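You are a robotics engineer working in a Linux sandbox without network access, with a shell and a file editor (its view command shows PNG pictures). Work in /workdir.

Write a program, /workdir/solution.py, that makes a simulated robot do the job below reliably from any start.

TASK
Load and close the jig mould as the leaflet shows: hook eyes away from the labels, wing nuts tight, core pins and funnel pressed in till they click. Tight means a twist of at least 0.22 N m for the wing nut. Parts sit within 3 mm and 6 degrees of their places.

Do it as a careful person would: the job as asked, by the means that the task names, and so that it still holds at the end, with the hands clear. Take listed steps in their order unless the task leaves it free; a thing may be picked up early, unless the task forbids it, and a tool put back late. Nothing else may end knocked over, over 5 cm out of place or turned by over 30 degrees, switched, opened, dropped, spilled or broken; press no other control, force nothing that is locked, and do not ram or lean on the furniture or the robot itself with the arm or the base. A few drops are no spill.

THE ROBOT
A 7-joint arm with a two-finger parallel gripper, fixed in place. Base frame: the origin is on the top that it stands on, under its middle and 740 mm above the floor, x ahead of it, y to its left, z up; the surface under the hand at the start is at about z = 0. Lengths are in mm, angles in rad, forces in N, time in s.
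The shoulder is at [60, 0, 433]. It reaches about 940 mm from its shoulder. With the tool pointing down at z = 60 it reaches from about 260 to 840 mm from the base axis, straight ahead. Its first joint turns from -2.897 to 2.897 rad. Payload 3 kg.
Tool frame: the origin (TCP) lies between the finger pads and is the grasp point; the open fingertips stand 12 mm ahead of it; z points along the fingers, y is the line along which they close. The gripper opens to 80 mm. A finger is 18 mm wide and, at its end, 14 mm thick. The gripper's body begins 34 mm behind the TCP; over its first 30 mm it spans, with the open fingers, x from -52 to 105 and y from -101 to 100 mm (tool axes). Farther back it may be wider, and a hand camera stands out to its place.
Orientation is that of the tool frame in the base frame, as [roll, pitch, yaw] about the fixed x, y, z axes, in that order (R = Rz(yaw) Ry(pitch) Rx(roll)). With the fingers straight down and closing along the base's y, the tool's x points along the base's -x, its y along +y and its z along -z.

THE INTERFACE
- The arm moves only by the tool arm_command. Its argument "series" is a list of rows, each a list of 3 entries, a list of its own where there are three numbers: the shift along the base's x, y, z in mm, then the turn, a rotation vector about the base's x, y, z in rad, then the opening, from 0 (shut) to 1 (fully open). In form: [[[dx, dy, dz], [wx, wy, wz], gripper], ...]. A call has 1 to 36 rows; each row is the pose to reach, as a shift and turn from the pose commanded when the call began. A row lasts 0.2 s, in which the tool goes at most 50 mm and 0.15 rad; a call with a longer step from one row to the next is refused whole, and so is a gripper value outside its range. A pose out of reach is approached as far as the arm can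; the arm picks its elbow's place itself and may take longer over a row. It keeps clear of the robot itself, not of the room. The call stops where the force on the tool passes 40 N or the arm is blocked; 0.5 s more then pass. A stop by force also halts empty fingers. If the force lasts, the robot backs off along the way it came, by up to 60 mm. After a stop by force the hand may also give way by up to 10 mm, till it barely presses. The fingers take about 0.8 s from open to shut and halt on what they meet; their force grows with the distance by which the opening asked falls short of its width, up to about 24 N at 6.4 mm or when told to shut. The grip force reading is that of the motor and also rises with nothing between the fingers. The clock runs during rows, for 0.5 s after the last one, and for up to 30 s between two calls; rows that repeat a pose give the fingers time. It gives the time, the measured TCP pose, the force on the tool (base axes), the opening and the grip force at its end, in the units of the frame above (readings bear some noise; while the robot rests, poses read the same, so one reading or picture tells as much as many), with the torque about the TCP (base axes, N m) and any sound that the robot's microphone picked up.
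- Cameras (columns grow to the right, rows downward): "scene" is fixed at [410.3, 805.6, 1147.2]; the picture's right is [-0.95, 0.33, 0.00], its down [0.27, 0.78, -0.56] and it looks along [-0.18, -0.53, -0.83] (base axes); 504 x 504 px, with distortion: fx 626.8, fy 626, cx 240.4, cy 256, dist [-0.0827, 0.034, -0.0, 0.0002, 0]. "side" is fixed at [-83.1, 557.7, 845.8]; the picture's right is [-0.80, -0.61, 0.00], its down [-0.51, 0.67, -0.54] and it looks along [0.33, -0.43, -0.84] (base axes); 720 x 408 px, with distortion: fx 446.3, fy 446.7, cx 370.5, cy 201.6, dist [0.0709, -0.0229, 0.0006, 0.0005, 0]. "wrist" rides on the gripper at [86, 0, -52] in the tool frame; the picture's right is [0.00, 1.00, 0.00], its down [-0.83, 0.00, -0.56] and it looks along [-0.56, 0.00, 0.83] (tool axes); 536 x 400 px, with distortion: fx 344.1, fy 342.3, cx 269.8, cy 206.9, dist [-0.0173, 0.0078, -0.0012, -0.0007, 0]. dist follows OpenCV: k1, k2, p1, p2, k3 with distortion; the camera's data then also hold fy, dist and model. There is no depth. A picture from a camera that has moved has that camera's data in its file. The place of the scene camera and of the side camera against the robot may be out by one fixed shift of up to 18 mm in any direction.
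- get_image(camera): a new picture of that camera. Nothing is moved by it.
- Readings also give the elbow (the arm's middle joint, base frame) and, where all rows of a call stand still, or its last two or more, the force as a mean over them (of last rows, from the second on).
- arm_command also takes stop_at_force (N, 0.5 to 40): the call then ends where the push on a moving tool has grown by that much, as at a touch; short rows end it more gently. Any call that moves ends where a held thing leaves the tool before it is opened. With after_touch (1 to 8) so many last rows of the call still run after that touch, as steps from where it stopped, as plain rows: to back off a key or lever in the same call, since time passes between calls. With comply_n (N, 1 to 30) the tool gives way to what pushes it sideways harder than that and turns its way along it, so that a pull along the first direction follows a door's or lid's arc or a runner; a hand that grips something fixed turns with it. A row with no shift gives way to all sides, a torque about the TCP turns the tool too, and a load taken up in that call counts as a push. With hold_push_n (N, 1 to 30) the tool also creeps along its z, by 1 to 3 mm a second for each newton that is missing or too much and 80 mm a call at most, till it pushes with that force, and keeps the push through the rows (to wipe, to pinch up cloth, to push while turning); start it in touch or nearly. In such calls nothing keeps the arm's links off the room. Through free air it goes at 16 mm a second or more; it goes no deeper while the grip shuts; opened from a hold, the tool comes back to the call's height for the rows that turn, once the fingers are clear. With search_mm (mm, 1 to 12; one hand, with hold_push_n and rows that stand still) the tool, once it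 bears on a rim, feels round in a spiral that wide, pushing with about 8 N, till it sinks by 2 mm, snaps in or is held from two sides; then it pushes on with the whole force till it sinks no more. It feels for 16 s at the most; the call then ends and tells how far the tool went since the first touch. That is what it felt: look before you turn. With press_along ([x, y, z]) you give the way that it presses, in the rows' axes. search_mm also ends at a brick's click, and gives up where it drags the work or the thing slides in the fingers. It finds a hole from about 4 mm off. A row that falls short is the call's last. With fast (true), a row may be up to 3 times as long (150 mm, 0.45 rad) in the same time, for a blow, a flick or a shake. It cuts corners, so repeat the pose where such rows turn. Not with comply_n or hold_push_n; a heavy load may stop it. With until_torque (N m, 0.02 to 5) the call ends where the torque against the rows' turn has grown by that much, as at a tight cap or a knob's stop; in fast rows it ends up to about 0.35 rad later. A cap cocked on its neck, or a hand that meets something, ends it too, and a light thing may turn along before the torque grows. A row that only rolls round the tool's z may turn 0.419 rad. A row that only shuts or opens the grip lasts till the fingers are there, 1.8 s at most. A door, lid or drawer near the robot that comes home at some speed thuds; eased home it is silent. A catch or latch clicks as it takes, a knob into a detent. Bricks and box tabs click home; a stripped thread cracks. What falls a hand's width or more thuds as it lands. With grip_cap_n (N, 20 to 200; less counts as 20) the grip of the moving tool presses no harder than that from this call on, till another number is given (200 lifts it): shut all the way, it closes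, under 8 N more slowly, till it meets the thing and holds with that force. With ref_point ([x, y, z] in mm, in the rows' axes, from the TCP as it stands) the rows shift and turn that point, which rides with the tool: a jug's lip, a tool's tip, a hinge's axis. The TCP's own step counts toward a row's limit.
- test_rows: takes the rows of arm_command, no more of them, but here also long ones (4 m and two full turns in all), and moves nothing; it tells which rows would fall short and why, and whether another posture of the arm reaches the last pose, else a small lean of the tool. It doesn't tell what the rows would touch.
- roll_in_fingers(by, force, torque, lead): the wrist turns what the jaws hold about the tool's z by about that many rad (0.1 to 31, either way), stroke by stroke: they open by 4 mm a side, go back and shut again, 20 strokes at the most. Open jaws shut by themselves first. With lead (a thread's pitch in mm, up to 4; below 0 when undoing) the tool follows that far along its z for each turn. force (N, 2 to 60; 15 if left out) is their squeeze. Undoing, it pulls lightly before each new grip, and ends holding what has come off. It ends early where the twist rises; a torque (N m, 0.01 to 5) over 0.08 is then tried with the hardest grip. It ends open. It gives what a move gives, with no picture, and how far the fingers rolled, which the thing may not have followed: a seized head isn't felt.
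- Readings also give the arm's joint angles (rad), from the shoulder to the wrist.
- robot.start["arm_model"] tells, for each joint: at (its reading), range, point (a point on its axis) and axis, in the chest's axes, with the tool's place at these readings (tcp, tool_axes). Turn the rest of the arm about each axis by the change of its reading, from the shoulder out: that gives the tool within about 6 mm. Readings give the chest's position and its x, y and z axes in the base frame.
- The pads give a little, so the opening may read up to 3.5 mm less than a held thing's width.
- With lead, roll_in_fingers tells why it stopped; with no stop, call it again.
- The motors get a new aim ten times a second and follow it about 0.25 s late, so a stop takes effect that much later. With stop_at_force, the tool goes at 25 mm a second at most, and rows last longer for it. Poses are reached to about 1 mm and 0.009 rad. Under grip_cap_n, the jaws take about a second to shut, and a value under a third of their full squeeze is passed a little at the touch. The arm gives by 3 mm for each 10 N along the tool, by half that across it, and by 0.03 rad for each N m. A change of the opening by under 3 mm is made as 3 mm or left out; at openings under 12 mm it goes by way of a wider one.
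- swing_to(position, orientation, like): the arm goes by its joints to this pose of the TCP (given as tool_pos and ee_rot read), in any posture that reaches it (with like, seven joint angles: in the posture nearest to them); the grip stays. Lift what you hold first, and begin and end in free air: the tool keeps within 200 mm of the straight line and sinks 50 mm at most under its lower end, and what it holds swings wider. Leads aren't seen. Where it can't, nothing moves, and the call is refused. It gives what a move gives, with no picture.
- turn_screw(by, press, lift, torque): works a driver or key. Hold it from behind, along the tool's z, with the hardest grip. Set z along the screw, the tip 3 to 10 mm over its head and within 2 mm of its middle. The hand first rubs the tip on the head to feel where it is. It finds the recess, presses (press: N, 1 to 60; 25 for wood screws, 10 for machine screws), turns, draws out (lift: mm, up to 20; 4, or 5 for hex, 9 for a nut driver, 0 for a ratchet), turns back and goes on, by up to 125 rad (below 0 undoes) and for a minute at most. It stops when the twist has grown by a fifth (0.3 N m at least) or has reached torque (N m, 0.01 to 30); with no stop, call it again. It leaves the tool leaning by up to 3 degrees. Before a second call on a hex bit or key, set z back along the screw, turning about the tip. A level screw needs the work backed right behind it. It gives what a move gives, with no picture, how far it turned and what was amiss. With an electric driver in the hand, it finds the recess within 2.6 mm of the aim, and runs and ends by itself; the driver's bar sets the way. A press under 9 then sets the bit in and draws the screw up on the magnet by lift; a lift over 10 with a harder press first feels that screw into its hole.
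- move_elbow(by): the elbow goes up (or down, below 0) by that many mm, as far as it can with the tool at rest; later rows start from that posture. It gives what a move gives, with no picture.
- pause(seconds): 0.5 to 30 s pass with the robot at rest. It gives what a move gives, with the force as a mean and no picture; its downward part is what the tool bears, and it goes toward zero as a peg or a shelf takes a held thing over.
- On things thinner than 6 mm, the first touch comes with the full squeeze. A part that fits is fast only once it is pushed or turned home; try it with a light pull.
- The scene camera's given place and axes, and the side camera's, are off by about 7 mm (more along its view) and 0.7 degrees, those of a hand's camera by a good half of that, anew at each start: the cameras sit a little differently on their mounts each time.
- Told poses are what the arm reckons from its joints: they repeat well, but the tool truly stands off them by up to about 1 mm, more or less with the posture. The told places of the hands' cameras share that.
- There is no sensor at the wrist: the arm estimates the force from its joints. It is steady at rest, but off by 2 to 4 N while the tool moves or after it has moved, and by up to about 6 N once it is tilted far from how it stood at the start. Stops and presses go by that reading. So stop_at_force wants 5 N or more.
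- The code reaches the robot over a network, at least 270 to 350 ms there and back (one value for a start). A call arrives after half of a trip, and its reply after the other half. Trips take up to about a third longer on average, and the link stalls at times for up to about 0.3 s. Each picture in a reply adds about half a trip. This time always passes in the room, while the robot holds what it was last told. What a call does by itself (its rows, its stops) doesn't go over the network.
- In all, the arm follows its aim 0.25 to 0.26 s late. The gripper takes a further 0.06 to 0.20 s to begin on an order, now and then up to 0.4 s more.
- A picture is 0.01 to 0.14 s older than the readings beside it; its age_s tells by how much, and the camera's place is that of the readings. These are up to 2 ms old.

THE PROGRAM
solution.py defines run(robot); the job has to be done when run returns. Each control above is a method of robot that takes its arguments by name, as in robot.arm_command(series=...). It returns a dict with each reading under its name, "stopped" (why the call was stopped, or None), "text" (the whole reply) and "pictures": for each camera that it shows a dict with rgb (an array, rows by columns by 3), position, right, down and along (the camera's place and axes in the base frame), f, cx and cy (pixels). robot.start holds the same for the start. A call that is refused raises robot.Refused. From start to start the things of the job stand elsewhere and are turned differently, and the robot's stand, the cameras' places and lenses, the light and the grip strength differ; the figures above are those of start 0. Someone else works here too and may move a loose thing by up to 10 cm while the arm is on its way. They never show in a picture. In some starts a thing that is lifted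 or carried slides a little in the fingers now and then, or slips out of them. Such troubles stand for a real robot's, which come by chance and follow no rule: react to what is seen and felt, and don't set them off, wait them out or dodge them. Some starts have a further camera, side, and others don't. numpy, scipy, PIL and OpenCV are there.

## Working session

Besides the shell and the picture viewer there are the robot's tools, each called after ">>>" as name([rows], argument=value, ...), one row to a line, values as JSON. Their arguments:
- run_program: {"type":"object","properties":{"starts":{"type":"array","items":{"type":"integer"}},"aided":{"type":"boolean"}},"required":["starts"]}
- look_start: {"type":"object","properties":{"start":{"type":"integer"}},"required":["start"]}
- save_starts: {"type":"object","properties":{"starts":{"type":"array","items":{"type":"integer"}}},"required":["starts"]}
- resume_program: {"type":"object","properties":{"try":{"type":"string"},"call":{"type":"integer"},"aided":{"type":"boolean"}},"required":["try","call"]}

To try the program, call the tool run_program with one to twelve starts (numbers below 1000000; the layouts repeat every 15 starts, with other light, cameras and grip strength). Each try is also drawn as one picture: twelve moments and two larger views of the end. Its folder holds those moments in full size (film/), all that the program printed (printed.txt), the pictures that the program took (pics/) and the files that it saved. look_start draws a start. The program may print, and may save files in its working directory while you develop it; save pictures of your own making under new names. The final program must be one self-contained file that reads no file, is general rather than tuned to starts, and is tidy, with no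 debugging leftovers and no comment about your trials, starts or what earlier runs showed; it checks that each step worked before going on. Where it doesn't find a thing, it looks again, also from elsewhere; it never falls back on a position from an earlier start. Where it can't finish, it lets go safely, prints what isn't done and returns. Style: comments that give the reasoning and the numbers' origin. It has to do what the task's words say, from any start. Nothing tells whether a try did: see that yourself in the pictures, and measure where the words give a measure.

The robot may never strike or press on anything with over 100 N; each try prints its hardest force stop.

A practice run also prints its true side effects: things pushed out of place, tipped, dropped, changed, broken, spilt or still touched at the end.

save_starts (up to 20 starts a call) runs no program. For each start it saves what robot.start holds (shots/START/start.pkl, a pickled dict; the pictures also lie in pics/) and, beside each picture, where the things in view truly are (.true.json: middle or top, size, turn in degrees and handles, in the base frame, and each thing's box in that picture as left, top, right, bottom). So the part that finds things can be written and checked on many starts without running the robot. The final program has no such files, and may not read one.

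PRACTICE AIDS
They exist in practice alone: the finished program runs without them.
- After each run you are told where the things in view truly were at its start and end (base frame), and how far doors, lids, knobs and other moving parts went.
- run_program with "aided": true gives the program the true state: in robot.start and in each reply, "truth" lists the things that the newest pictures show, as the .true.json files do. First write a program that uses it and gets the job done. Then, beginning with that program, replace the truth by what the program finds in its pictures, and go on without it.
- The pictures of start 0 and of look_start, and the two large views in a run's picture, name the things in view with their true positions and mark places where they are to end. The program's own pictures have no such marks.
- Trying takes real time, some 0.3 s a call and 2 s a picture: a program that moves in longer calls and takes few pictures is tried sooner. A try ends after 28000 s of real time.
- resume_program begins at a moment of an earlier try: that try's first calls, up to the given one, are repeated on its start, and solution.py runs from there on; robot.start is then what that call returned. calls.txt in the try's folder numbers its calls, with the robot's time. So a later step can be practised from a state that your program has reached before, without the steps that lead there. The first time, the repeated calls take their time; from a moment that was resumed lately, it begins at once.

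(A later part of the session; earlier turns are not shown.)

```bash
cd /workdir && wc -l src/* && cat src/a_geometry.py src/b_shapes.py
```

```text
   177 src/a_geometry.py
   207 src/b_shapes.py
   410 src/c_vision.py
   281 src/d_arm.py
   447 src/e_bench.py
   481 src/f_hands.py
   499 src/g_job.py
  2502 total
"""Load and close the jig mould.

The leaflet's order is kept: inserts, hooks, dowels, cover, washers, wing nuts, core pins, funnel.

Everything is measured with the wrist camera, by fitting the edges of the parts' shapes to its
pictures. A part is measured from close by before it is gripped, then again in the fingers together
with the mould, and a third time in its place after it was let go. Lengths are in mm, angles in rad,
forces in N. A pose is a 4 x 4 matrix in the robot's base frame unless its name says otherwise.
"""
import contextlib
import itertools

import cv2
import numpy as np
from scipy.ndimage import map_coordinates
from scipy.spatial.transform import Rotation

PI = np.pi
inverse = np.linalg.inv


class Trouble(Exception):
    """A step did not work out; the caller may try it again or give up."""


class NoWay(Trouble):
    """The arm cannot get to a pose."""


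class FellShort(NoWay):
    """The arm's reach has ended on its way."""


class Lost(Trouble):
    """A thing is not where it was thought to be."""


# ----------------------------------------------------------------------------------------------
# Poses and boxes
# ----------------------------------------------------------------------------------------------

DOWN = np.diag([-1.0, 1.0, -1.0, 1.0])  # the tool with its fingers down and its camera towards -x
AXIS = np.array([60.0, 0.0])  # where the arm's first joint stands


def pose(x=0.0, y=0.0, z=0.0, yaw=0.0):
    c, s = np.cos(yaw), np.sin(yaw)
    return np.array([[c, -s, 0, x], [s, c, 0, y], [0, 0, 1, z], [0, 0, 0, 1.0]])


def turn(vector):
    """The pose that turns by a rotation vector."""
    result = np.eye(4)
    result[:3, :3] = cv2.Rodrigues(np.array(vector, float))[0]
    return result


def hand(x, y, z, yaw, lean=0.0):
    """A tool pose; at yaw 0 the camera is on the -x side, and a lean over 0 lifts the camera."""
    return pose(x, y, z, yaw) @ DOWN @ turn([0, lean, 0])


def shifted(place, x=0.0, y=0.0, z=0.0):
    """The pose moved along the base's axes."""
    return pose(x, y, z) @ place


def at_height(place, z):
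    return shifted(place, z=z - place[2, 3])


def spun(place, angle):
    """The pose turned about the upright through its own origin."""
    return pose(*place[:3, 3], angle) @ pose(*-place[:3, 3]) @ place


def apply(place, points):
    return np.asarray(points, float) @ place[:3, :3].T + place[:3, 3]


def yaw_of(place):
    """The heading, taken from the y axis, which a lean of the hand leaves level."""
    return np.arctan2(-place[0, 1], place[1, 1])


def tilt_of(place):
    return np.arccos(min(1.0, abs(place[2, 2])))


def turn_between(a, b):
    return Rotation.from_matrix(b[:3, :3] @ a[:3, :3].T).as_rotvec()


def distance(a, b):
    return np.linalg.norm(a[:3, 3] - b[:3, 3])


def wrapped(angle):
    return (angle + PI) % (2 * PI) - PI


def unit(vectors):
    vectors = np.asarray(vectors, float)
    return vectors / np.maximum(np.linalg.norm(vectors, axis=-1, keepdims=True), 1e-9)


def between(start, path, step, step_angle=0.13):
    """Poses along straight lines through the path, at most step mm and step_angle rad apart."""
    poses = []
    for end in path:
        spin, shift = turn_between(start, end), end[:3, 3] - start[:3, 3]
        count = int(np.ceil(max(np.linalg.norm(shift) / step, np.linalg.norm(spin) / step_angle, 1)))
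        for share in np.arange(1, count + 1) / count:
            poses.append(turn(spin * share) @ start)
            poses[-1][:3, 3] = start[:3, 3] + shift * share
        start = end
    return poses


def to_polar(place):
    """Radius and azimuth about the arm's axis, height, yaw, and the tilt about the tool's x and y."""
    x, y = place[:2, 3] - AXIS
    tipping = np.cross([0, 0, -1.0], place[:3, 2])
    tipping = unit(tipping) * np.arccos(np.clip(-place[2, 2], -1, 1))
    upright = turn(-tipping) @ place
    return np.r_[np.hypot(x, y), np.arctan2(y, x), place[2, 3], yaw_of(upright), (tipping @ upright[:3, :3])[:2]]


def from_polar(values):
    radius, azimuth, z, yaw, roll, lean = values
    x, y = AXIS + radius * np.array([np.cos(azimuth), np.sin(azimuth)])
    return pose(x, y, z, yaw) @ DOWN @ turn([roll, lean, 0])


def arc(start, end):
    """Poses between two polar ones: the way leads round the robot, not through it."""
    change = np.abs(end - start)
    length = np.linalg.norm([change[0], change[1] * max(start[0], end[0]), change[2]])
    count = int(np.ceil(max(length / 40, np.linalg.norm(change[3:]) / 0.12, 1)))
    return [from_polar(start + (end - start) * k / count) for k in range(1, count + 1)]


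def boxes(*spans):
    """Boxes from (x0, x1, y0, y1, z0, z1), each as four rows: middle, then three half edges."""
    spans = np.array(spans, float).reshape(-1, 3, 2)
    return np.concatenate([spans.mean(2)[:, None], np.diff(spans) / 2 * np.eye(3)], 1)


def moved(place, solids):
    result = solids @ place[:3, :3].T
    result[:, 0] += place[:3, 3]
    return result


def corners_of(solids):
    """The eight corners of each box."""
    return solids[:, None, 0] + np.array(list(itertools.product((-1, 1), repeat=3))) @ solids[:, 1:]


def lowest(place, solids):
    return corners_of(moved(place, solids))[..., 2].min()


def gap(first, second):
    """The least distance between two sets of boxes (a lower bound, by separating axes)."""
    if not len(first) or not len(second):
        return np.inf
    sizes = [np.linalg.norm(solids[:, 1:], axis=(1, 2)) for solids in (first, second)]
    rough = np.linalg.norm(first[:, None, 0] - second[None, :, 0], axis=2) - sizes[0][:, None] - sizes[1]
    i, j = np.nonzero(rough <= max(rough.min(), 30))
    a, b = first[i], second[j]
    axes = unit(np.concatenate([a[:, 1:], b[:, 1:], np.cross(a[:, 1:, None], b[:, None, 1:]).reshape(-1, 9, 3)], 1))
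    reach = np.abs(axes @ np.concatenate([a[:, 1:], b[:, 1:]], 1).transpose(0, 2, 1)).sum(2)
    apart = np.abs(np.einsum("nak,nk->na", axes, a[:, 0] - b[:, 0])) - reach
    return np.where(reach > 1e-3, apart, -np.inf).max(1).min()


# ----------------------------------------------------------------------------------------------
# The shapes of the things, measured in pictures of them. The origin is under a thing's middle;
# on the mould, x runs along the row of pockets and y away from the labels.
# ----------------------------------------------------------------------------------------------

def line(start, end, step=4.0):
    """Samples of an edge, each as a point and a direction. Corners are left out: they are blurred."""
    start, end = np.array(start, float), np.array(end, float)
    count = max(1, round(np.linalg.norm(end - start) / step))
    shares = (np.arange(count)[:, None] + 0.5) / count
    return np.c_[start + (end - start) * shares, np.tile(unit(end - start), (count, 1))]


def outline(corners, z, step=4.0):
    return np.vstack([line((*a, z), (*b, z), step) for a, b in zip(corners, corners[1:])])


def rectangle(x0, x1, y0, y1, z, step=4.0):
    return outline([(x0, y0), (x1, y0), (x1, y1), (x0, y1), (x0, y0)], z, step)


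def circle(x, y, z, radius, count=16, first=0.0, last=2 * PI):
    angles = first + (np.arange(count) + 0.5) * (last - first) / count
    c, s = np.cos(angles), np.sin(angles)
    return np.c_[x + radius * c, y + radius * s, 0 * c + z, -s, c, 0 * c]


def ring(radius, z, x=0.0, y=0.0, count=8):
    return circle(x, y, z, radius, count)[:, :3]


def dots(xs, ys, zs):
    return np.array(list(itertools.product(xs, ys, np.atleast_1d(zs))), float)


class Shape:
    """Sharp edges, and the solid blocks, upright rounds (x, y, radius, z0, z1) and wire of a thing."""

    def __init__(self, edges=(), blocks=(), rounds=(), wire=None, bounds=None):
        self.edges = np.vstack([np.zeros((0, 6)), *edges])
        self.blocks, self.rounds, self.wire = np.reshape(blocks, (-1, 6)), np.reshape(rounds, (-1, 5)), wire
        solids = [*self.blocks, *[(x - r, x + r, y - r, y + r, z0, z1) for x, y, r, z0, z1 in self.rounds]]
        self.boxes = boxes(*solids) if bounds is None else bounds
        corners = corners_of(self.boxes).reshape(-1, 3)
        self.top, self.middle = corners[:, 2].max(), (corners.min(0) + corners.max(0)) / 2
        self.size = np.ptp(corners, axis=0).max() / 2
        rims = [circle(x, y, z, radius)[:, :3] for x, y, radius, *ends in self.rounds for z in ends]
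        self.hull = np.vstack([self.edges[:, :3], *rims]) if len(self.rounds) else corners

    def foot(self, place):
        """The height of the lowest point when the thing has that pose."""
        return apply(place, self.hull)[:, 2].min()

    def contours(self, eye):
        """The sharp edges, and the outlines of the round pieces as seen from the eye."""
        edges = [self.edges]
        for x, y, radius, z0, z1 in self.rounds:
            away = np.hypot(eye[0] - x, eye[1] - y)
            if away > 2 * radius:
                for angle in np.arctan2(eye[1] - y, eye[0] - x) + np.arccos(radius / away) * np.array([-1, 1]):
                    side = x + radius * np.cos(angle), y + radius * np.sin(angle)
                    edges.append(line((*side, z0 + 1.5), (*side, z1 - 1.5), 2.5))
        if self.wire is not None:
            aside = WIRE_RADIUS * unit(np.cross(self.wire[:, 3:], eye - self.wire[:, :3]))
            edges += [self.wire + np.c_[side * aside, 0 * aside] for side in (-1, 1)]
        return np.vstack(edges)

    def hides(self, points, eye, margin):
        """Which points lie behind the thing, grown by the margin, as seen from the eye."""
        ray = eye - points
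        ray[np.abs(ray) < 1e-6] = 1e-6
        hidden = np.zeros(len(points), bool)
        for block in self.blocks:
            a, b = (block[::2] - margin - points) / ray, (block[1::2] + margin - points) / ray
            hidden |= np.minimum(a, b).max(1).clip(0) < np.maximum(a, b).min(1).clip(None, 1)
        for x, y, radius, z0, z1 in self.rounds:
            a, b = (z0 - margin - points[:, 2]) / ray[:, 2], (z1 + margin - points[:, 2]) / ray[:, 2]
            first, last = np.minimum(a, b).clip(0), np.maximum(a, b).clip(None, 1)
            nearest = (((x, y) - points[:, :2]) * ray[:, :2]).sum(1) / (ray[:, :2] ** 2).sum(1)
            closest = points[:, :2] + np.clip(nearest, first, last)[:, None] * ray[:, :2]
            hidden |= (first < last) & (np.linalg.norm(closest - (x, y), axis=1) < radius + margin)
        return hidden


POCKETS = (-72.0, -24.0, 24.0, 72.0)
ENDS = (-113.0, 113.0)  # x of the studs and of the dowels
STUD_Y, DOWEL_Y, LABEL_Y, BOSS_Y = -20.0, 24.0, -45.0, -10.0
PIN_X, PIN_Y = -5.0, 23.2  # a core pin's hole, from the middle of its pocket
WIRE_RADIUS = 1.0

BASE = Shape([rectangle(-130, 130, -52, 52, 26, 6)]
             + [rectangle(x - 16.65, x + 16.65, -36.6, 36.6, 26, 8) for x in POCKETS]
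             + [rectangle(x - 17.9, x + 17.9, -50.5, -39.3, 26, 7) for x in POCKETS]
             + [circle(x, DOWEL_Y, 26, 6.25) for x in ENDS],
             [(-130, 130, -52, 52, 0, 26)], [(x, STUD_Y, 3.9, 26, 63) for x in ENDS])
INSERT = Shape([outline([(side * x, y) for x, y in corners], 18, 3) for side in (-1, 1) for corners in
                ([(0, -36), (16, -36), (16, -3), (11.7, -3), (11.7, -31.8), (0, -31.8)],
                 [(0, 36), (16, 36), (16, 15), (11.7, 15), (11.7, 29.2), (0, 29.2)])]
               + [circle(0, -20, 18, 5.7), rectangle(-16, 16, -36, 36, 0, 3.5)]
               + [line((x, y, 0), (x, y, 18), 2) for x in (-16, 16) for y in (-36, 36)],
               [(-16, 16, -36, 36, 0, 15), (-16, 16, -36, -31.8, 0, 18), (-16, 16, 29.2, 36, 0, 18)],
               bounds=boxes((-16, 16, -36, -3, 0, 18), (-16, 16, 15, 36, 0, 18), (-16, 16, -36, 36, 0, 9)))
HOOK = Shape(wire=np.vstack([line((-9, 26, 1.1), (-9, -16.5, 1.1), 2.5), circle(0, -16.5, 1.1, 9, 12, PI, 2 * PI),
                             line((9, -16.5, 1.1), (8.4, -10, 1.1), 2.5), line((-8, 27, 1.1), (2, 27, 1.1), 1.2),
                             circle(5.9, 27, 1.1, 2.9, 10, -2.4, 2.4)]), bounds=boxes((-10, 10, -26.5, 30.5, 0, 2.2)))
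DOWEL = Shape([circle(0, 0, 40, 4.5), circle(0, 0, 38.5, 6), circle(0, 0, 1.3, 6, 24)], rounds=[(0, 0, 6, 1.3, 38.5)],
              bounds=boxes((-6, 6, -6, 6, 0, 40)))
COVER = Shape([rectangle(-130, 130, -38, 38, 10, 5), circle(0, BOSS_Y, 31, 16, 20), circle(0, BOSS_Y, 31, 6.2, 10),
               circle(0, BOSS_Y, 10, 16, 20)]
              + [circle(x, y, 10, r) for x in ENDS for y, r in ((DOWEL_Y, 6.26), (STUD_Y, 4.67))]
              + [circle(x + PIN_X, PIN_Y, 10, 1.95, 8) for x in POCKETS],
              [(-130, 130, -38, 38, 0, 10)], [(0, BOSS_Y, 16, 10, 31)])
WASHER = Shape([circle(0, 0, 8, 10.35, 28), circle(0, 0, 8, 5.3, 20), circle(0, 0, 0.5, 11, 28)], rounds=[(0, 0, 11, 0, 7.5)])
WING = [(8, 1.7), (11.7, 2), (18.9, 10), (18.9, 18), (16, 21), (10.8, 20.5), (7, 11)]  # its outline, as (x, z)
NUT = Shape([circle(0, 0, 11, 7.3, 28), circle(0, 0, 11, 5.2, 20), circle(0, 0, 0.5, 8, 28)]
            + [line((side * x0, y, z0), (side * x1, y, z1), 3) for side in (-1, 1) for y in (-2, 2)
               for (x0, z0), (x1, z1) in zip(WING, WING[1:])]
            + [line((side * x, -1.5, z), (side * x, 1.5, z), 1.5) for side in (-1, 1) for x, z in WING[1:-1]],
            [(*sorted((side * x0, side * x1)), -2, 2, z0, z1) for side in (-1, 1) for x0, x1, z0, z1 in
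             ((7, 12, 2, 12), (10, 19, 10, 18), (11, 16, 6.5, 20.6))],
            [(0, 0, 8, 0, 10.5)], bounds=boxes((-19, 19, -2, 2, 0, 21), (-8, 8, -8, 8, 0, 11)))
# The origins of the pin and of the funnel are under their heads, where their stems begin.
PIN = Shape([circle(0, 0, 15, 6.3, 24), circle(0, 0, 14.3, 7, 24), circle(0, 0, 0.3, 7, 24), circle(0, 0, -9, 1.8, 8)],
            rounds=[(0, 0, 7, 0, 14.3), (0, 0, 2, -9, 0)])
FUNNEL = Shape([circle(0, 0, 20, 15, 28), circle(0, 0, 20, 12.35, 24), circle(0, 0, 0.3, 15, 28)],
               rounds=[(0, 0, 15, 0, 19.5), (0, 0, 6, -9.5, 0)])
RACK = Shape([rectangle(-88, 88, -30, -8, 18, 6), rectangle(-88, 88, 21, 34, 18, 6)],
             bounds=boxes((-88, 88, -30, -8, 0, 18), (-88, 88, 21, 34, 0, 18), (-88, 88, -30, 34, 0, 6)))
HOLDER = Shape(blocks=[(-94, 94, -50, 50, 0, 15)])  # a little less than the block that the pins, dowels and funnel wait in
IN_HOLES = (DOWEL, PIN, FUNNEL)
SLOPE = np.array([0, np.sin(PI / 6), np.cos(PI / 6)])  # the leaflet leans back by 30 degrees
LEAFLET = Shape([line((-208, 0, 1), (208, 0, 1), 8)]
                + [line((x, 0, 1), (x, 0, 1) + 150 * SLOPE, 5) for x in (-208, 208)],
                bounds=np.array([[153 * SLOPE, (212, 0, 0), 155 * SLOPE, np.cross((2, 0, 0), SLOPE)],
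                                 *boxes(*[(-212, 212, y, 180, 0, 1.7 * y) for y in (30, 60, 90, 120)])]))


def fingers(opening):
    """The fingers in the tool's frame. The edges are those of their faces towards the camera."""
    edges, blocks = [], []
    for side in (-1, 1):
        y = side * opening / 2
        edges += [line((8.75, y + side * out, 7), (8.75, y + side * out, -6), 1.3) for out in (9.4, 14.25)]
        edges.append(line((8.75, y + side * 2, 9.3), (8.75, y + side * 9, 9.3), 0.7))
        blocks += [(-9, 9, *sorted((y, y + side * 14.5)), -8, 10),
                   (-10.5, 10.5, *sorted((y + side * 4, y + side * 27)), -34, -6)]
    return Shape(edges, blocks)


class Kind:
    """A sort of thing, and how to know it by its colours.

    It waits at `height`, looks the same after a turn of `period` (0 if it is round) and is sought on
    a lattice of `step`. `rings` and `patches` are (tint, points); the rings lie round one upright, so
    they can be checked before the thing's turn is known.
    """

    def __init__(self, name, shape, height, period, step, rings, patches=()):
        self.name, self.shape, self.height, self.period, self.step = name, shape, height, period, step
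        self.rings, self.patches, self.pivot = list(rings), list(patches), rings[0][1].mean(0) * (1, 1, 0)
        self.radius = np.linalg.norm(shape.contours(np.array([0, 0, 1e3]))[:, :2] - self.pivot[:2], axis=1).max()


INSERT_TINTS = ("red", "blue", "yellow", "green")
KINDS = {kind.name: kind for kind in [
    Kind("mould base", BASE, 0, 2 * PI, 7, [("grey", ring(4, 26))],
         [("grey", dots((-122, 122), (-44, 0, 44), 26)), ("grey", dots((-72, -24, 24, 72), (44,), 26)),
          ("not grey", dots([x + aside for x in POCKETS for aside in (-13, 13)], (LABEL_Y,), 26)),
          ("grey", dots((-48, 0, 48), (LABEL_Y,), 26))]),
    Kind("cover", COVER, 0, 2 * PI, 4, [("dark", ring(11, 31, y=BOSS_Y)), ("grey", ring(11, 31, y=BOSS_Y)),
                                        ("not dark", ring(50, 10, y=BOSS_Y))],
         [("grey", dots((-123, -70, 70, 123), (-32, 0, 32), 10)), ("not grey", dots((-142, 142), (-25, 0, 25), 0))]),
    *[Kind(tint + " insert", INSERT, 0, 2 * PI, 2, [("grey", ring(2, 18, y=-20, count=4)), (tint, ring(11, 18, y=-20))],
           [(tint, dots((-12, 12), (0, 16, 32), 18))]) for tint in INSERT_TINTS],
    Kind("hook", HOOK, 18.3, 2 * PI, 1.3, [("thin", dots((0,), (-25.5,), 1.1)), ("wood", ring(16, 1.1, y=-25.5))],
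         [("thin", HOOK.wire[17:29:2, :3]), ("thin", dots((-5, 0, 3, 8), (27,), 1.1)),
          ("thin", dots((-9,), (-14, -10, 4, 14, 22, 25), 1.1)), ("not thin", dots((-13.5, -4.5), (-15, 5, 14, 22), 1.1))]),
    Kind("dowel", DOWEL, 7, 0, 1.5, [("grey", ring(2.5, 40)), ("wood", ring(16, 40, count=12))]),
    Kind("washer", WASHER, 0, 0, 1.5, [("yellow", ring(7.7, 8, count=12)), ("wood", ring(19, 4, count=12))]),
    Kind("wing nut", NUT, 0, PI, 1.5, [("not wood", ring(6, 11, count=12)), ("wood", ring(27, 10, count=12))],
         [("steel", np.vstack([ring(6, 11), dots((-15, -13, 13, 15), (0,), 19)]))]),
    Kind("core pin", PIN, 18, 0, 1.5, [("grey", ring(4.5, 15)), ("white", ring(4.5, 15)), ("wood", ring(19, 10, count=12))]),
    Kind("funnel", FUNNEL, 18, 0, 2, [("orange", ring(12, 20, count=12)), ("not orange", ring(25, 18, count=12))]),
    Kind("leaflet", LEAFLET, 0, 2 * PI, 8, [("grey", dots((0,), (4,), 7))],
         [("wood", dots((-200, -160, 160, 200), (-8,), 0)), ("grey", dots((-199, -100, 100, 199), (4,), 7)),
          ("grey", np.vstack([dots((-199, -100, 0, 100, 199), (up / 2,), up * 0.87) for up in (50, 100)])),
          ("not grey", np.vstack([dots((-220, 220), (0,), 0), dots((-220, 220), (15,), 26)]))]),
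]}


# How a part may come to rest after a fall, as (its pose, the turn after which that looks the same).
ON_SIDE, ON_END, ON_HEAD = turn([0, PI / 2, 0]), turn([PI / 2, 0, 0]), turn([0, PI, 0])
UPRIGHT, ROUND = (np.eye(4), 2 * PI), (np.eye(4), 0)
# For each part: the tint that sets it off from the table, and its ways to rest.
FALLEN = {
    **{tint + " insert": (tint, [UPRIGHT, (ON_HEAD, PI), *[(rest, 2 * PI) for rest in (ON_SIDE, ON_SIDE.T, ON_END, ON_END.T)]])
       for tint in INSERT_TINTS},
    "hook": ("thin", [UPRIGHT, (ON_HEAD, 2 * PI)]),
    "dowel": ("pale", [ROUND, (ON_SIDE, PI)]),
    "cover": ("grey", [UPRIGHT]),
    "washer": ("yellow", [ROUND, (ON_SIDE, PI)]),
    "wing nut": ("pale", [(np.eye(4), PI), (ON_END, 2 * PI)]),
    "core pin": ("pale", [ROUND, (ON_SIDE, 2 * PI), (ON_HEAD, 0)]),
    "funnel": ("orange", [ROUND, (ON_SIDE, 2 * PI), (ON_HEAD, 0)]),
}
```

```bash
cd /workdir && cat src/c_vision.py
```

```text
# ----------------------------------------------------------------------------------------------
# Seeing
# ----------------------------------------------------------------------------------------------

def orientation_maps(image, weak):
    """Cosine and sine of twice the gradient's direction, faded out for gradients under `weak`."""
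    gx, gy = (cv2.Sobel(image, cv2.CV_32F, *order, scale=0.125) for order in ((1, 0), (0, 1)))
    xx, yy, xy = (gx * gx).mean(2), (gy * gy).mean(2), (gx * gy).mean(2)
    return np.dstack([xx - yy, 2 * xy]) / (xx + yy + weak ** 2)[..., None]


def adjusted(place, change):
    """The pose shifted (mm) and turned (rad) along and about its own axes."""
    return place @ pose(*change[:3]) @ turn(change[3:])


def nudged(place, change):
    """The pose shifted and turned along and about the base's axes through its origin."""
    return pose(*place[:3, 3] + change[:3]) @ turn(change[3:]) @ pose(*-place[:3, 3]) @ place


# Tints as log(red / green) and log(blue / green) less those of the table's wood, and their spread.
TINTS = {"wood": (0.03, 0.0, 0.14), "grey": (-0.15, 0.27, 0.11), "steel": (-0.12, 0.21, 0.11), "red": (0.8, 0.22, 0.28),
         "blue": (-0.55, 0.85, 0.3), "yellow": (0.05, -0.48, 0.19), "green": (-0.63, -0.5, 0.28),
         "orange": (0.7, -0.25, 0.3)}


def chroma(image):
    return image[..., ::2] - image[..., 1:2]


class View:
    """A picture of the wrist camera. `things` are those that may hide something in it."""

    def __init__(self, picture, tool, opening, mount, wood, things=()):
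        self.picture, self.tool, self.camera = picture, tool, tool @ mount
        self.opening, self.wood, self.things, self.maps = opening, wood, list(things), {}
        # On a log scale an edge is as strong in the shade as in the light.
        self.image = cv2.GaussianBlur(np.log(picture["rgb"].astype(np.float32) + 14), (0, 0), 0.7)
        self.size = np.array(self.image.shape[1::-1])

    def middle(self):
        """The spot on the table that the camera looks at."""
        return self.camera[:2, 3] - self.camera[:2, 2] * self.camera[2, 3] / self.camera[2, 2]

    def pixels(self, points):
        local = (points - self.camera[:3, 3]) @ self.camera[:3, :3]
        x, y = (local[..., :2] / np.maximum(local[..., 2:], 10)).T
        k1, k2, p1, p2, _ = self.picture["dist"]
        r = np.minimum(x * x + y * y, 2)
        scale = 1 + k1 * r + k2 * r * r
        u, v = x * scale + 2 * p1 * x * y + p2 * (r + 2 * x * x), y * scale + p1 * (r + 2 * y * y) + 2 * p2 * x * y
        return np.array([self.picture["f"] * u + self.picture["cx"], self.picture["fy"] * v + self.picture["cy"]]).T

    def shows(self, points, but=None):
        """Which points are in the picture and not behind the fingers or a thing other than `but`."""
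        pixels = self.pixels(points)
        shown = ((pixels > 3) & (pixels < self.size - 4)).all(1)
        blockers = [(thing.shape, thing.place, 0.3) for thing in self.things if thing is not but]
        if but != "fingers":
            blockers.append((fingers(self.opening), self.tool, 0.8))
        for shape, place, margin in blockers:
            back = inverse(place)
            shown &= ~shape.hides(apply(back, points), apply(back, self.camera[:3, 3]), margin)
        return shown

    def own_edges(self, shape, place):
        """The shape's edges that it does not hide itself."""
        eye = apply(inverse(place), self.camera[:3, 3])
        edges = shape.contours(eye)
        return edges[~shape.hides(edges[:, :3], eye, -0.45)]

    def visible_edges(self, shape, place, but=None):
        edges = self.own_edges(shape, place)
        return edges[self.shows(apply(place, edges[:, :3]), but)]

    def shown(self, shape, place):
        """The share of a thing that is in the picture and not behind another."""
        return len(self.visible_edges(shape, place)) / len(self.own_edges(shape, place))

    def project(self, edges, places):
        """Pixels and unit normals of edge samples, for one pose or many."""
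        rotations = np.swapaxes(places[..., :3, :3], -1, -2)
        points = edges[:, :3] @ rotations + places[..., None, :3, 3]
        pixels = self.pixels(points)
        along = unit(self.pixels(points + 0.1 * edges[:, 3:] @ rotations) - pixels)
        return pixels, along[..., ::-1] * (-1, 1)

    def sample(self, image, pixels):
        return np.stack([map_coordinates(image[..., k], [pixels[..., 1], pixels[..., 0]], order=1, mode="nearest")
                         for k in range(image.shape[2])], -1)

    def colour(self, points):
        """The median colour at those of the points that can be seen, or None."""
        points = points[self.shows(points)]
        return np.median(self.sample(self.image, self.pixels(points)), 0) if len(points) else None

    def nearness(self, red, blue, spread):
        return np.exp(-0.5 * np.square((chroma(self.image) - self.wood - (red, blue)) / spread).sum(2))

    def paint(self, image, place, solids, value):
        for corners in corners_of(moved(place, solids)):
            if ((corners - self.camera[:3, 3]) @ self.camera[:3, 2]).min() > 10:
                cv2.fillConvexPoly(image, cv2.convexHull(self.pixels(corners).astype(np.int32)), value)

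    def tinted(self, tint):
        """A map of how well each pixel has the tint, from 0 to 1; the fingers' pixels count as 0.4."""
        if tint not in self.maps:
            light = self.image.mean(2)
            if tint.startswith("not "):
                result = 1 - self.tinted(tint[4:])
            elif tint == "thin":  # darker than what lies on both sides of it
                result = cv2.morphologyEx(light, cv2.MORPH_BLACKHAT, np.ones((11, 11))) / 0.3 - 0.2
            elif tint == "dark":
                result = (np.median(light) - light) / 0.4 - 0.6
            elif tint == "pale":  # white or steel; over known things that are not wooden it tells little
                most = np.ones_like(light)
                for thing in self.things:
                    if thing.shape not in (HOLDER, RACK):
                        self.paint(most, thing.place, thing.shape.boxes, 0.35)
                result = np.minimum(most, self.tinted("not wood") * self.nearness(*TINTS["steel"][:2], 0.3))
            elif tint == "white":
                result = (light - cv2.medianBlur((40 * light).astype(np.uint8), 81) / 40) / 0.25
            else:
                result = self.nearness(*TINTS[tint])
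            result = np.clip(result, 0, 1).astype(np.float32)
            self.paint(result, self.tool, fingers(self.opening).boxes, 0.4)
            result[[0, -1]], result[:, [0, -1]] = 0.4, 0.4  # so does all that is outside the picture
            self.maps[tint] = result
        return self.maps[tint]

    def likeness(self, patch, spots):
        """For each (x, y, z, yaw), the share of the patch's points that have its tint."""
        tint, (x, y, z), shares = patch[0], patch[1].T, []
        for part in np.array_split(spots, len(spots) // 5000 + 1):  # in parts, to spare the memory
            c, s = np.cos(part[:, 3:]), np.sin(part[:, 3:])
            points = part[:, None, :3] + np.stack([c * x - s * y, s * x + c * y, 0 * c + z], 2)
            pixels = np.clip(self.pixels(points).round().astype(int), 0, self.size - 1)
            shares.append(self.tinted(tint)[pixels[..., 1], pixels[..., 0]].mean(1))
        return np.concatenate(shares)

    def search(self, kind, height, middle, reach, heading=None, most=6):
        """Things of a kind that stand at that height within reach of the middle, as (score, pose)."""
        steps = np.arange(-(reach // kind.step), reach // kind.step + 1) * kind.step
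        x, y = (grid.ravel() for grid in np.meshgrid(steps, steps))
        pivot = apply(pose(*middle[:2], height, heading or 0.0), kind.pivot)
        spots = np.c_[pivot[0] + x, pivot[1] + y, 0 * x + height, 0 * x][np.hypot(x, y) <= reach]
        pixels = self.pixels(spots[:, :3] + (0, 0, kind.rings[0][1][0, 2]))
        spots = spots[((pixels > 0) & (pixels < self.size)).all(1)]
        yaw_step = min(0.2, 1.2 * kind.step / kind.radius)
        if not kind.period:
            yaws = np.zeros(1)
        elif heading is None:
            yaws = np.arange(0, kind.period, yaw_step)
        else:
            yaws = heading + np.arange(-0.4, 0.41, yaw_step)
        scores, patches = np.ones(len(spots)), kind.rings + kind.patches
        for number, (tint, points) in enumerate(patches):
            if number == len(kind.rings):
                spots, scores = np.repeat(spots, len(yaws), 0), np.repeat(scores, len(yaws))
                spots[:, 3] = np.resize(yaws, len(spots))
            share = self.likeness((tint, points - kind.pivot), spots)
            spots, scores = spots[share > 0.42], (scores * share ** (1 / len(patches)))[share > 0.42]
        found = []
        while len(spots) and len(found) < most:
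            best = spots[np.argmax(scores)]
            close = np.linalg.norm(spots[:, :2] - best[:2], axis=1) < max(6, 3 * kind.step)
            if kind.period:
                close &= np.abs(wrapped((spots[:, 3] - best[3]) * 2 * PI / kind.period)) < 1
            order = np.argsort(-scores[close])[:300]
            places = np.array([pose(*spot) @ pose(*-kind.pivot) for spot in spots[close][order]])
            edges = self.visible_edges(kind.shape, places[0])
            if len(edges) >= 6:
                place = places[np.argmax(scores[close][order] + self.agreement(edges, places, 1.5))]
                place, support = self.fit(kind.shape, place, [5, 5, 0, 0, 0, 0.1 * bool(kind.period)])
                found.append((scores.max() * support * self.shown(kind.shape, place) ** 0.5, place))
            spots, scores = spots[~close], scores[~close]
        return sorted(found, key=lambda sighting: -sighting[0])

    def silhouette(self, shape, place):
        """Points in the thing's frame that are seen inside its outline, and others just outside of it."""
        if shape.wire is not None:
            return shape.wire[::2, :3], shape.wire[::4, :3] * (1.4, 1.15, 1)
        eye, steps = apply(inverse(place), self.camera[:3, 3]), np.linspace(-1.3, 1.3, 21) * shape.size
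        points = shape.middle + dots(steps, steps, 0)[:, :2] @ np.linalg.svd([eye - shape.middle])[2][1:]
        inner, near, far = (shape.hides(2 * points - eye, eye, margin) for margin in (-0.5, 0.7, max(4, shape.size / 6)))
        return points[inner], points[far & ~near]

    def suits(self, name, place, places, blur, count):
        """For poses near the given one: how well a part's edges and tint suit the picture, at up to `count` points each."""
        shape, tint = KINDS[name].shape, FALLEN[name][0]
        edges, inner, outer = (part[::len(part) // count + 1] for part in (self.own_edges(shape, place), *self.silhouette(shape, place)))

        def share(points, places):
            pixels = self.pixels(points @ places[:, :3, :3].transpose(0, 2, 1) + places[:, None, :3, 3])
            pixels = np.clip(pixels.round().astype(int), 0, self.size - 1)
            return self.tinted(tint)[pixels[..., 1], pixels[..., 0]].mean(1)

        scores = share(inner, places)
        some = scores > 0.2
        if some.any():
            scores[some] = self.agreement(edges, places[some], blur, True) + 0.5 * (scores[some] - share(outer, places[some]))
        return scores * some

    def glimpses(self, name, rest, period, height, middle, reach):
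        """The few poses in which a fallen part, resting so at that height, suits the picture best."""
        shape = KINDS[name].shape
        step = 1.5 if shape is HOOK else max(2.5, shape.size / 25)
        rest = shifted(rest, *-apply(rest, shape.middle)[:2], height - shape.foot(rest))
        spots = dots(*(np.arange(at - reach, at + reach, step) for at in middle[:2]), apply(rest, shape.middle)[2] + 3)
        spots = spots[self.shows(spots)] * (1, 1, 0)
        likely = self.likeness((FALLEN[name][0], apply(rest, shape.middle) + ring(min(6, shape.size), 0)), np.c_[spots, spots[:, 2]])
        spots = spots[(likely > 0.2) | (shape is HOOK)]
        yaws, found = np.arange(0, period or 1e-3, min(0.3, 1.4 * step / shape.size)), []
        scores = np.zeros((len(yaws), len(spots)))
        for k, yaw in enumerate(yaws if len(spots) else ()):
            places = np.tile(pose(yaw=yaw) @ rest, (len(spots), 1, 1))
            places[:, :3, 3] += spots
            scores[k] = self.suits(name, pose(*middle[:2], 0, yaw) @ rest, places, 2.5, 24)
        while scores.any() and len(found) < 4:
            k, best = np.unravel_index(scores.argmax(), scores.shape)
            found.append(pose(*spots[best], yaws[k]) @ rest)
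            scores[np.ix_(np.abs(wrapped(yaws - yaws[k])) < 1, np.linalg.norm(spots - spots[best], axis=1) < 9)] = 0
        return found

    def locate(self, shape, place, reach, twist, doubt, but=None):
        """By edges alone, the pose within reach and twist of the given one; also gives the support."""
        step, size = max(1, reach / 12), np.abs(shape.boxes[:, :, :2]).max()
        steps = np.arange(-reach, reach + 0.1, step)
        yaws = np.linspace(-twist, twist, 2 * int(twist * size / step / 1.5) + 1) if twist else [0]
        places = np.array([pose(x, y) @ turned for turned in (spun(place, yaw) for yaw in yaws) for x in steps for y in steps])
        edges = self.visible_edges(shape, place, but)
        if len(edges) < 6:
            return place, 0.0
        scores = self.agreement(edges[::len(edges) // 90 + 1], places, 1.5 * step)
        scores -= 0.002 * np.linalg.norm((places - place)[:, :2, 3], axis=1)  # where the edges leave it open, it has stayed
        guesses = places[np.argsort(-scores)[:12:4]]
        fits = [self.fit(shape, guess, doubt, but) if step < 1.5 else
                self.locate(shape, guess, 2 * step, min(twist, 2 * step / size), doubt, but) for guess in guesses]
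        return max(fits, key=lambda fit: fit[1])

    def without_known(self, maps):
        """The orientation maps less the edges that run along those of the known things, and less the leaflet."""
        known = np.zeros_like(maps)
        for thing in self.things:
            pixels, normals = self.project(self.visible_edges(thing.shape, thing.place, thing), thing.place)
            for pixel, (x, y) in zip(pixels, normals):
                along = (2 if len(thing.shape.blocks) == 0 else 7) * np.array([-y, x])
                cv2.line(known, *(tuple(np.int32(pixel + way * along + 0.5)) for way in (-1, 1)), (x * x - y * y, 2 * x * y), 5)
        maps = maps * ((maps * known).sum(2) <= 0.8 * np.linalg.norm(maps, axis=2))[..., None]
        for thing in self.things:
            if thing.shape is LEAFLET:
                self.paint(maps, thing.place, thing.shape.boxes, 0)
        return maps

    def agreement(self, edges, places, blur, novel=False):
        """For each pose, how well the picture's edges, or only the novel ones, agree with the given ones: -1 to 1."""
        if (blur, novel) not in self.maps:
            maps = orientation_maps(self.image, 0.025)
            self.maps[blur, novel] = cv2.GaussianBlur(self.without_known(maps) if novel else maps, (0, 0), blur)
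        scores = []
        for part in np.array_split(places, len(places) // 1000 + 1):
            pixels, normals = self.project(edges, part)
            c, s = self.sample(self.maps[blur, novel], pixels).T
            nx, ny = normals.T
            inside = ((pixels > 0) & (pixels < self.size - 1)).all(-1).T
            scores.append(((c * (nx * nx - ny * ny) + s * 2 * nx * ny) * inside).mean(0))
        return np.concatenate(scores)

    def match(self, edges, place, reach):
        """For each sample the picture's edge within reach px across it: pixels, normals and weights."""
        pixels, normals = self.project(edges, place)
        offsets = np.arange(-reach - 1, reach + 1.01, 0.5)
        strip = pixels[:, None, None] + offsets[:, None] * normals[:, None, None]
        strip = strip + np.array([-1.2, 0, 1.2])[:, None, None] * (normals[:, ::-1] * (1, -1))[:, None, None]
        # Edges are put half way up in the picture's own scale; the log would pull them to the dark side.
        profile = np.exp(self.sample(self.image, strip)).mean(1)
        slope = np.linalg.norm(profile[:, 2:] - profile[:, :-2], axis=2) / profile.mean((1, 2))[:, None] / 3 ** 0.5
        before, here, after, offsets = slope[:, :-2], slope[:, 1:-1], slope[:, 2:], offsets[2:-2]
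        peaks = here * ((here >= before) & (here >= after))
        best = np.arange(len(edges)), np.argmax(peaks * np.exp(-0.5 * (offsets / reach) ** 2), 1)
        bend = np.minimum(before[best] - 2 * here[best] + after[best], -1e-6)
        offset = offsets[best[1]] + np.clip(0.25 * (before[best] - after[best]) / bend, -0.25, 0.25)
        return pixels + offset[:, None] * normals, normals, peaks[best] ** 2 / (peaks[best] ** 2 + 0.03 ** 2)

    def fit(self, shape, place, doubt, but=None):
        """The pose that fits the picture's edges best, and the share of them that it explains.

        `doubt` tells by how much the given pose may be off along and about the base's axes.
        """
        change, support = fit_edges([(self, shape, lambda change: nudged(place, change), but)], doubt, (4, 2.5, 1.5, 1.5))
        return nudged(place, change), support[0]


def fit_edges(sights, doubt, reaches):
    """The changes, each about as large as its doubt, that lay shapes' edges on those of pictures.

    A sight is (view, shape, the shape's pose as a function of the changes, the thing that it is).
    Also gives the share of each sight's edges that is explained.
    """
    doubt = np.maximum(doubt, 1e-6)
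    change, support = np.zeros(len(doubt)), np.zeros(len(sights))
    trials = np.vstack([change, np.diag(0.01 * doubt)])
    for reach in reaches:
        matches = {}
        for k, (view, shape, placing, but) in enumerate(sights):
            edges = view.visible_edges(shape, placing(change), but)
            if len(edges) >= 6:
                matches[k] = edges, *view.match(edges, placing(change), reach)
        support[:] = 0
        for _ in range(3):
            # In units of the doubt the prior has the weight 1, like an edge that is good to 1 px.
            normal, pull = np.eye(len(doubt)), change / doubt
            for k, (edges, targets, normals, weights) in matches.items():
                view, _, placing, _ = sights[k]
                pixels = view.project(edges, np.array([placing(change + trial) for trial in trials]))[0]
                misses = ((pixels - targets) * normals).sum(2)
                slopes, trust = (misses[1:] - misses[0]) / 0.01, weights / (1 + (misses[0] / (reach / 3)) ** 2)
                normal, pull = normal + slopes * trust @ slopes.T, pull + slopes * trust @ misses[0]
                support[k] = np.mean(weights * (np.abs(misses[0]) < 1.0))
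            change = change - doubt * np.linalg.solve(normal, pull)
    return change, support


def settle(name, place, views, changes, blur):
    """Of the shifts and turns about a part's middle, the one that suits the views best: (score, pose)."""
    places = np.tile(place, (len(changes), 1, 1))
    places[:, :3, :3] = Rotation.from_rotvec(changes[:, 3:]).as_matrix() @ place[:3, :3]
    places[:, :3, 3] += changes[:, :3] + (place[:3, :3] - places[:, :3, :3]) @ KINDS[name].shape.middle
    scores = np.mean([view.suits(name, place, places, blur, 60) for view in views], 0)
    return scores.max(), places[scores.argmax()]


def refine(name, place, views, spread):
    """A random search, in narrowing rounds, for the pose that suits the views best."""
    random = np.random.default_rng(0)
    for share, blur in ((1, 2.5), (0.7, 2.5), (0.4, 1.5), (0.2, 1.5), (0.1, 1.5)):
        changes = share * np.array(spread) * random.normal(size=(100 + 60 * np.count_nonzero(spread), 6))
        changes[0] = 0
        score, place = settle(name, place, views, changes, blur)
    return score, place


def seek_fallen(name, views, middle, reach, likely=()):
    """The poses at which a fallen part may lie, as (score, pose), the surest first; the `likely` ones are tried too.

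    One picture gives a line of sight, the others the distance along it. A part is taken to lie level,
    and on the table, unless it suits the pictures clearly better tilted or higher up.
    """
    shape, guesses = KINDS[name].shape, []
    for view, (rest, period), height in itertools.product(views[:2], FALLEN[name][1], (0, 20, 44)):
        for place in view.glimpses(name, rest, period, height, middle, reach):
            sight = view.camera[:3, 3] - apply(place, shape.middle)
            ups = np.arange(-14, 15, 1.5)[:, None] if height else np.zeros((1, 1))
            guesses.append(settle(name, place, views, np.c_[ups * sight / sight[2], 0 * ups * sight], 2.5))
    places = []
    for _, place in sorted(guesses, key=lambda guess: -guess[0]):
        if len(places) < 14 and not any(np.abs((place - other)[:3] * (10, 10, 10, 1)).max() < 4 for other in places):
            places.append(place)
    tilt, spin = min(0.2, 6 / shape.size), min(0.2, 2.5 / shape.size)
    found = [(settle(name, place, views, np.zeros((1, 6)), 1.5), 0) for place in likely]
    for place in places:
        up = abs(shape.foot(place)) > 0.01
        level = refine(name, place, views, [1.5, 1.5, 2 * up, 0, 0, spin])
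        found += [(level, 0.05 * up), (refine(name, level[1], views, [1.5, 1.5, 3, tilt, tilt, spin]), 0.15)]

    def merit(score, place):
        """Steel on steel shows little tint, so a close fit counts as well; a third of the edges fit anywhere."""
        shown = np.array([view.shown(shape, place) for view in views]) + 1e-3
        support = [view.fit(shape, place, [0.7, 0.7, 0.5, 0.02, 0.02, 0.02])[1] for view in views]
        return score * shown.mean() ** 0.3 + np.average(support, weights=shown) * shown.mean() ** 0.5 - 0.35

    return sorted([(merit(score, place) - doubt, place) for (score, place), doubt in found if shape.foot(place) > -2.5],
                  key=lambda sighting: -sighting[0])


def calibrate(views, mount, landmarks=()):
    """The camera's true pose on the hand, from the fingers and from (shape, pose) seen in many views.

    The told pose may be out by some 4 mm, more along the view, and by 0.007 rad. The fingers fix the
    shift; things further off, seen from several sides, fix the turn.
    """
    def seen(view, change):
        return view.camera @ inverse(view.tool @ adjusted(mount, change))

    def darkness(view, mounts, outs, zs):
        ys = [side * (view.opening / 2 + out) for side in (-1, 1) for out in outs]
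        points = np.array([(8.75, y, z, 1) for y in ys for z in zs]) @ (view.camera @ inverse(mounts)).transpose(0, 2, 1)
        return -view.sample(view.image, view.pixels(points[..., :3])).mean((1, 2))

    if not landmarks:  # a first guess: the pads are dark up to their white bands and down to their tips
        shifts = itertools.product(np.arange(-9, 9.1), np.arange(-9, 9.1), range(-14, 15, 2))
        mounts = np.array([mount @ pose(*shift) for shift in shifts])
        mount = mounts[np.argmax(sum(darkness(view, mounts, [8.4], (-3, 1, 5)) - darkness(view, mounts, [10.4], (-3, 1, 5))
                                     + darkness(view, mounts, (3, 7), [8]) - darkness(view, mounts, (3, 7), [10.6])
                                     for view in views))]
    sights = []
    for view in views:
        view.camera = view.tool @ mount
        sights.append((view, fingers(view.opening), lambda c, v=view: seen(v, c[:6]) @ v.tool, "fingers"))
        sights += [(view, shape, lambda c, v=view, k=6 + 3 * k, p=place: seen(v, c[:6]) @ p @ pose(c[k], c[k + 1], 0, c[k + 2]),
                    None) for k, (shape, place) in enumerate(landmarks)]
    change, support = fit_edges(sights, [3, 3, 3, 0.005, 0.005, 0.005] + [3, 3, 0.01] * len(landmarks), (6, 4, 3, 2, 1.5, 1.5))
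    if support.max() < 0.5:
        raise Trouble("the fingers are not seen well enough to calibrate the camera")
    for view in views:
        view.camera, view.maps = view.tool @ adjusted(mount, change[:6]), {}
    return adjusted(mount, change[:6])
```

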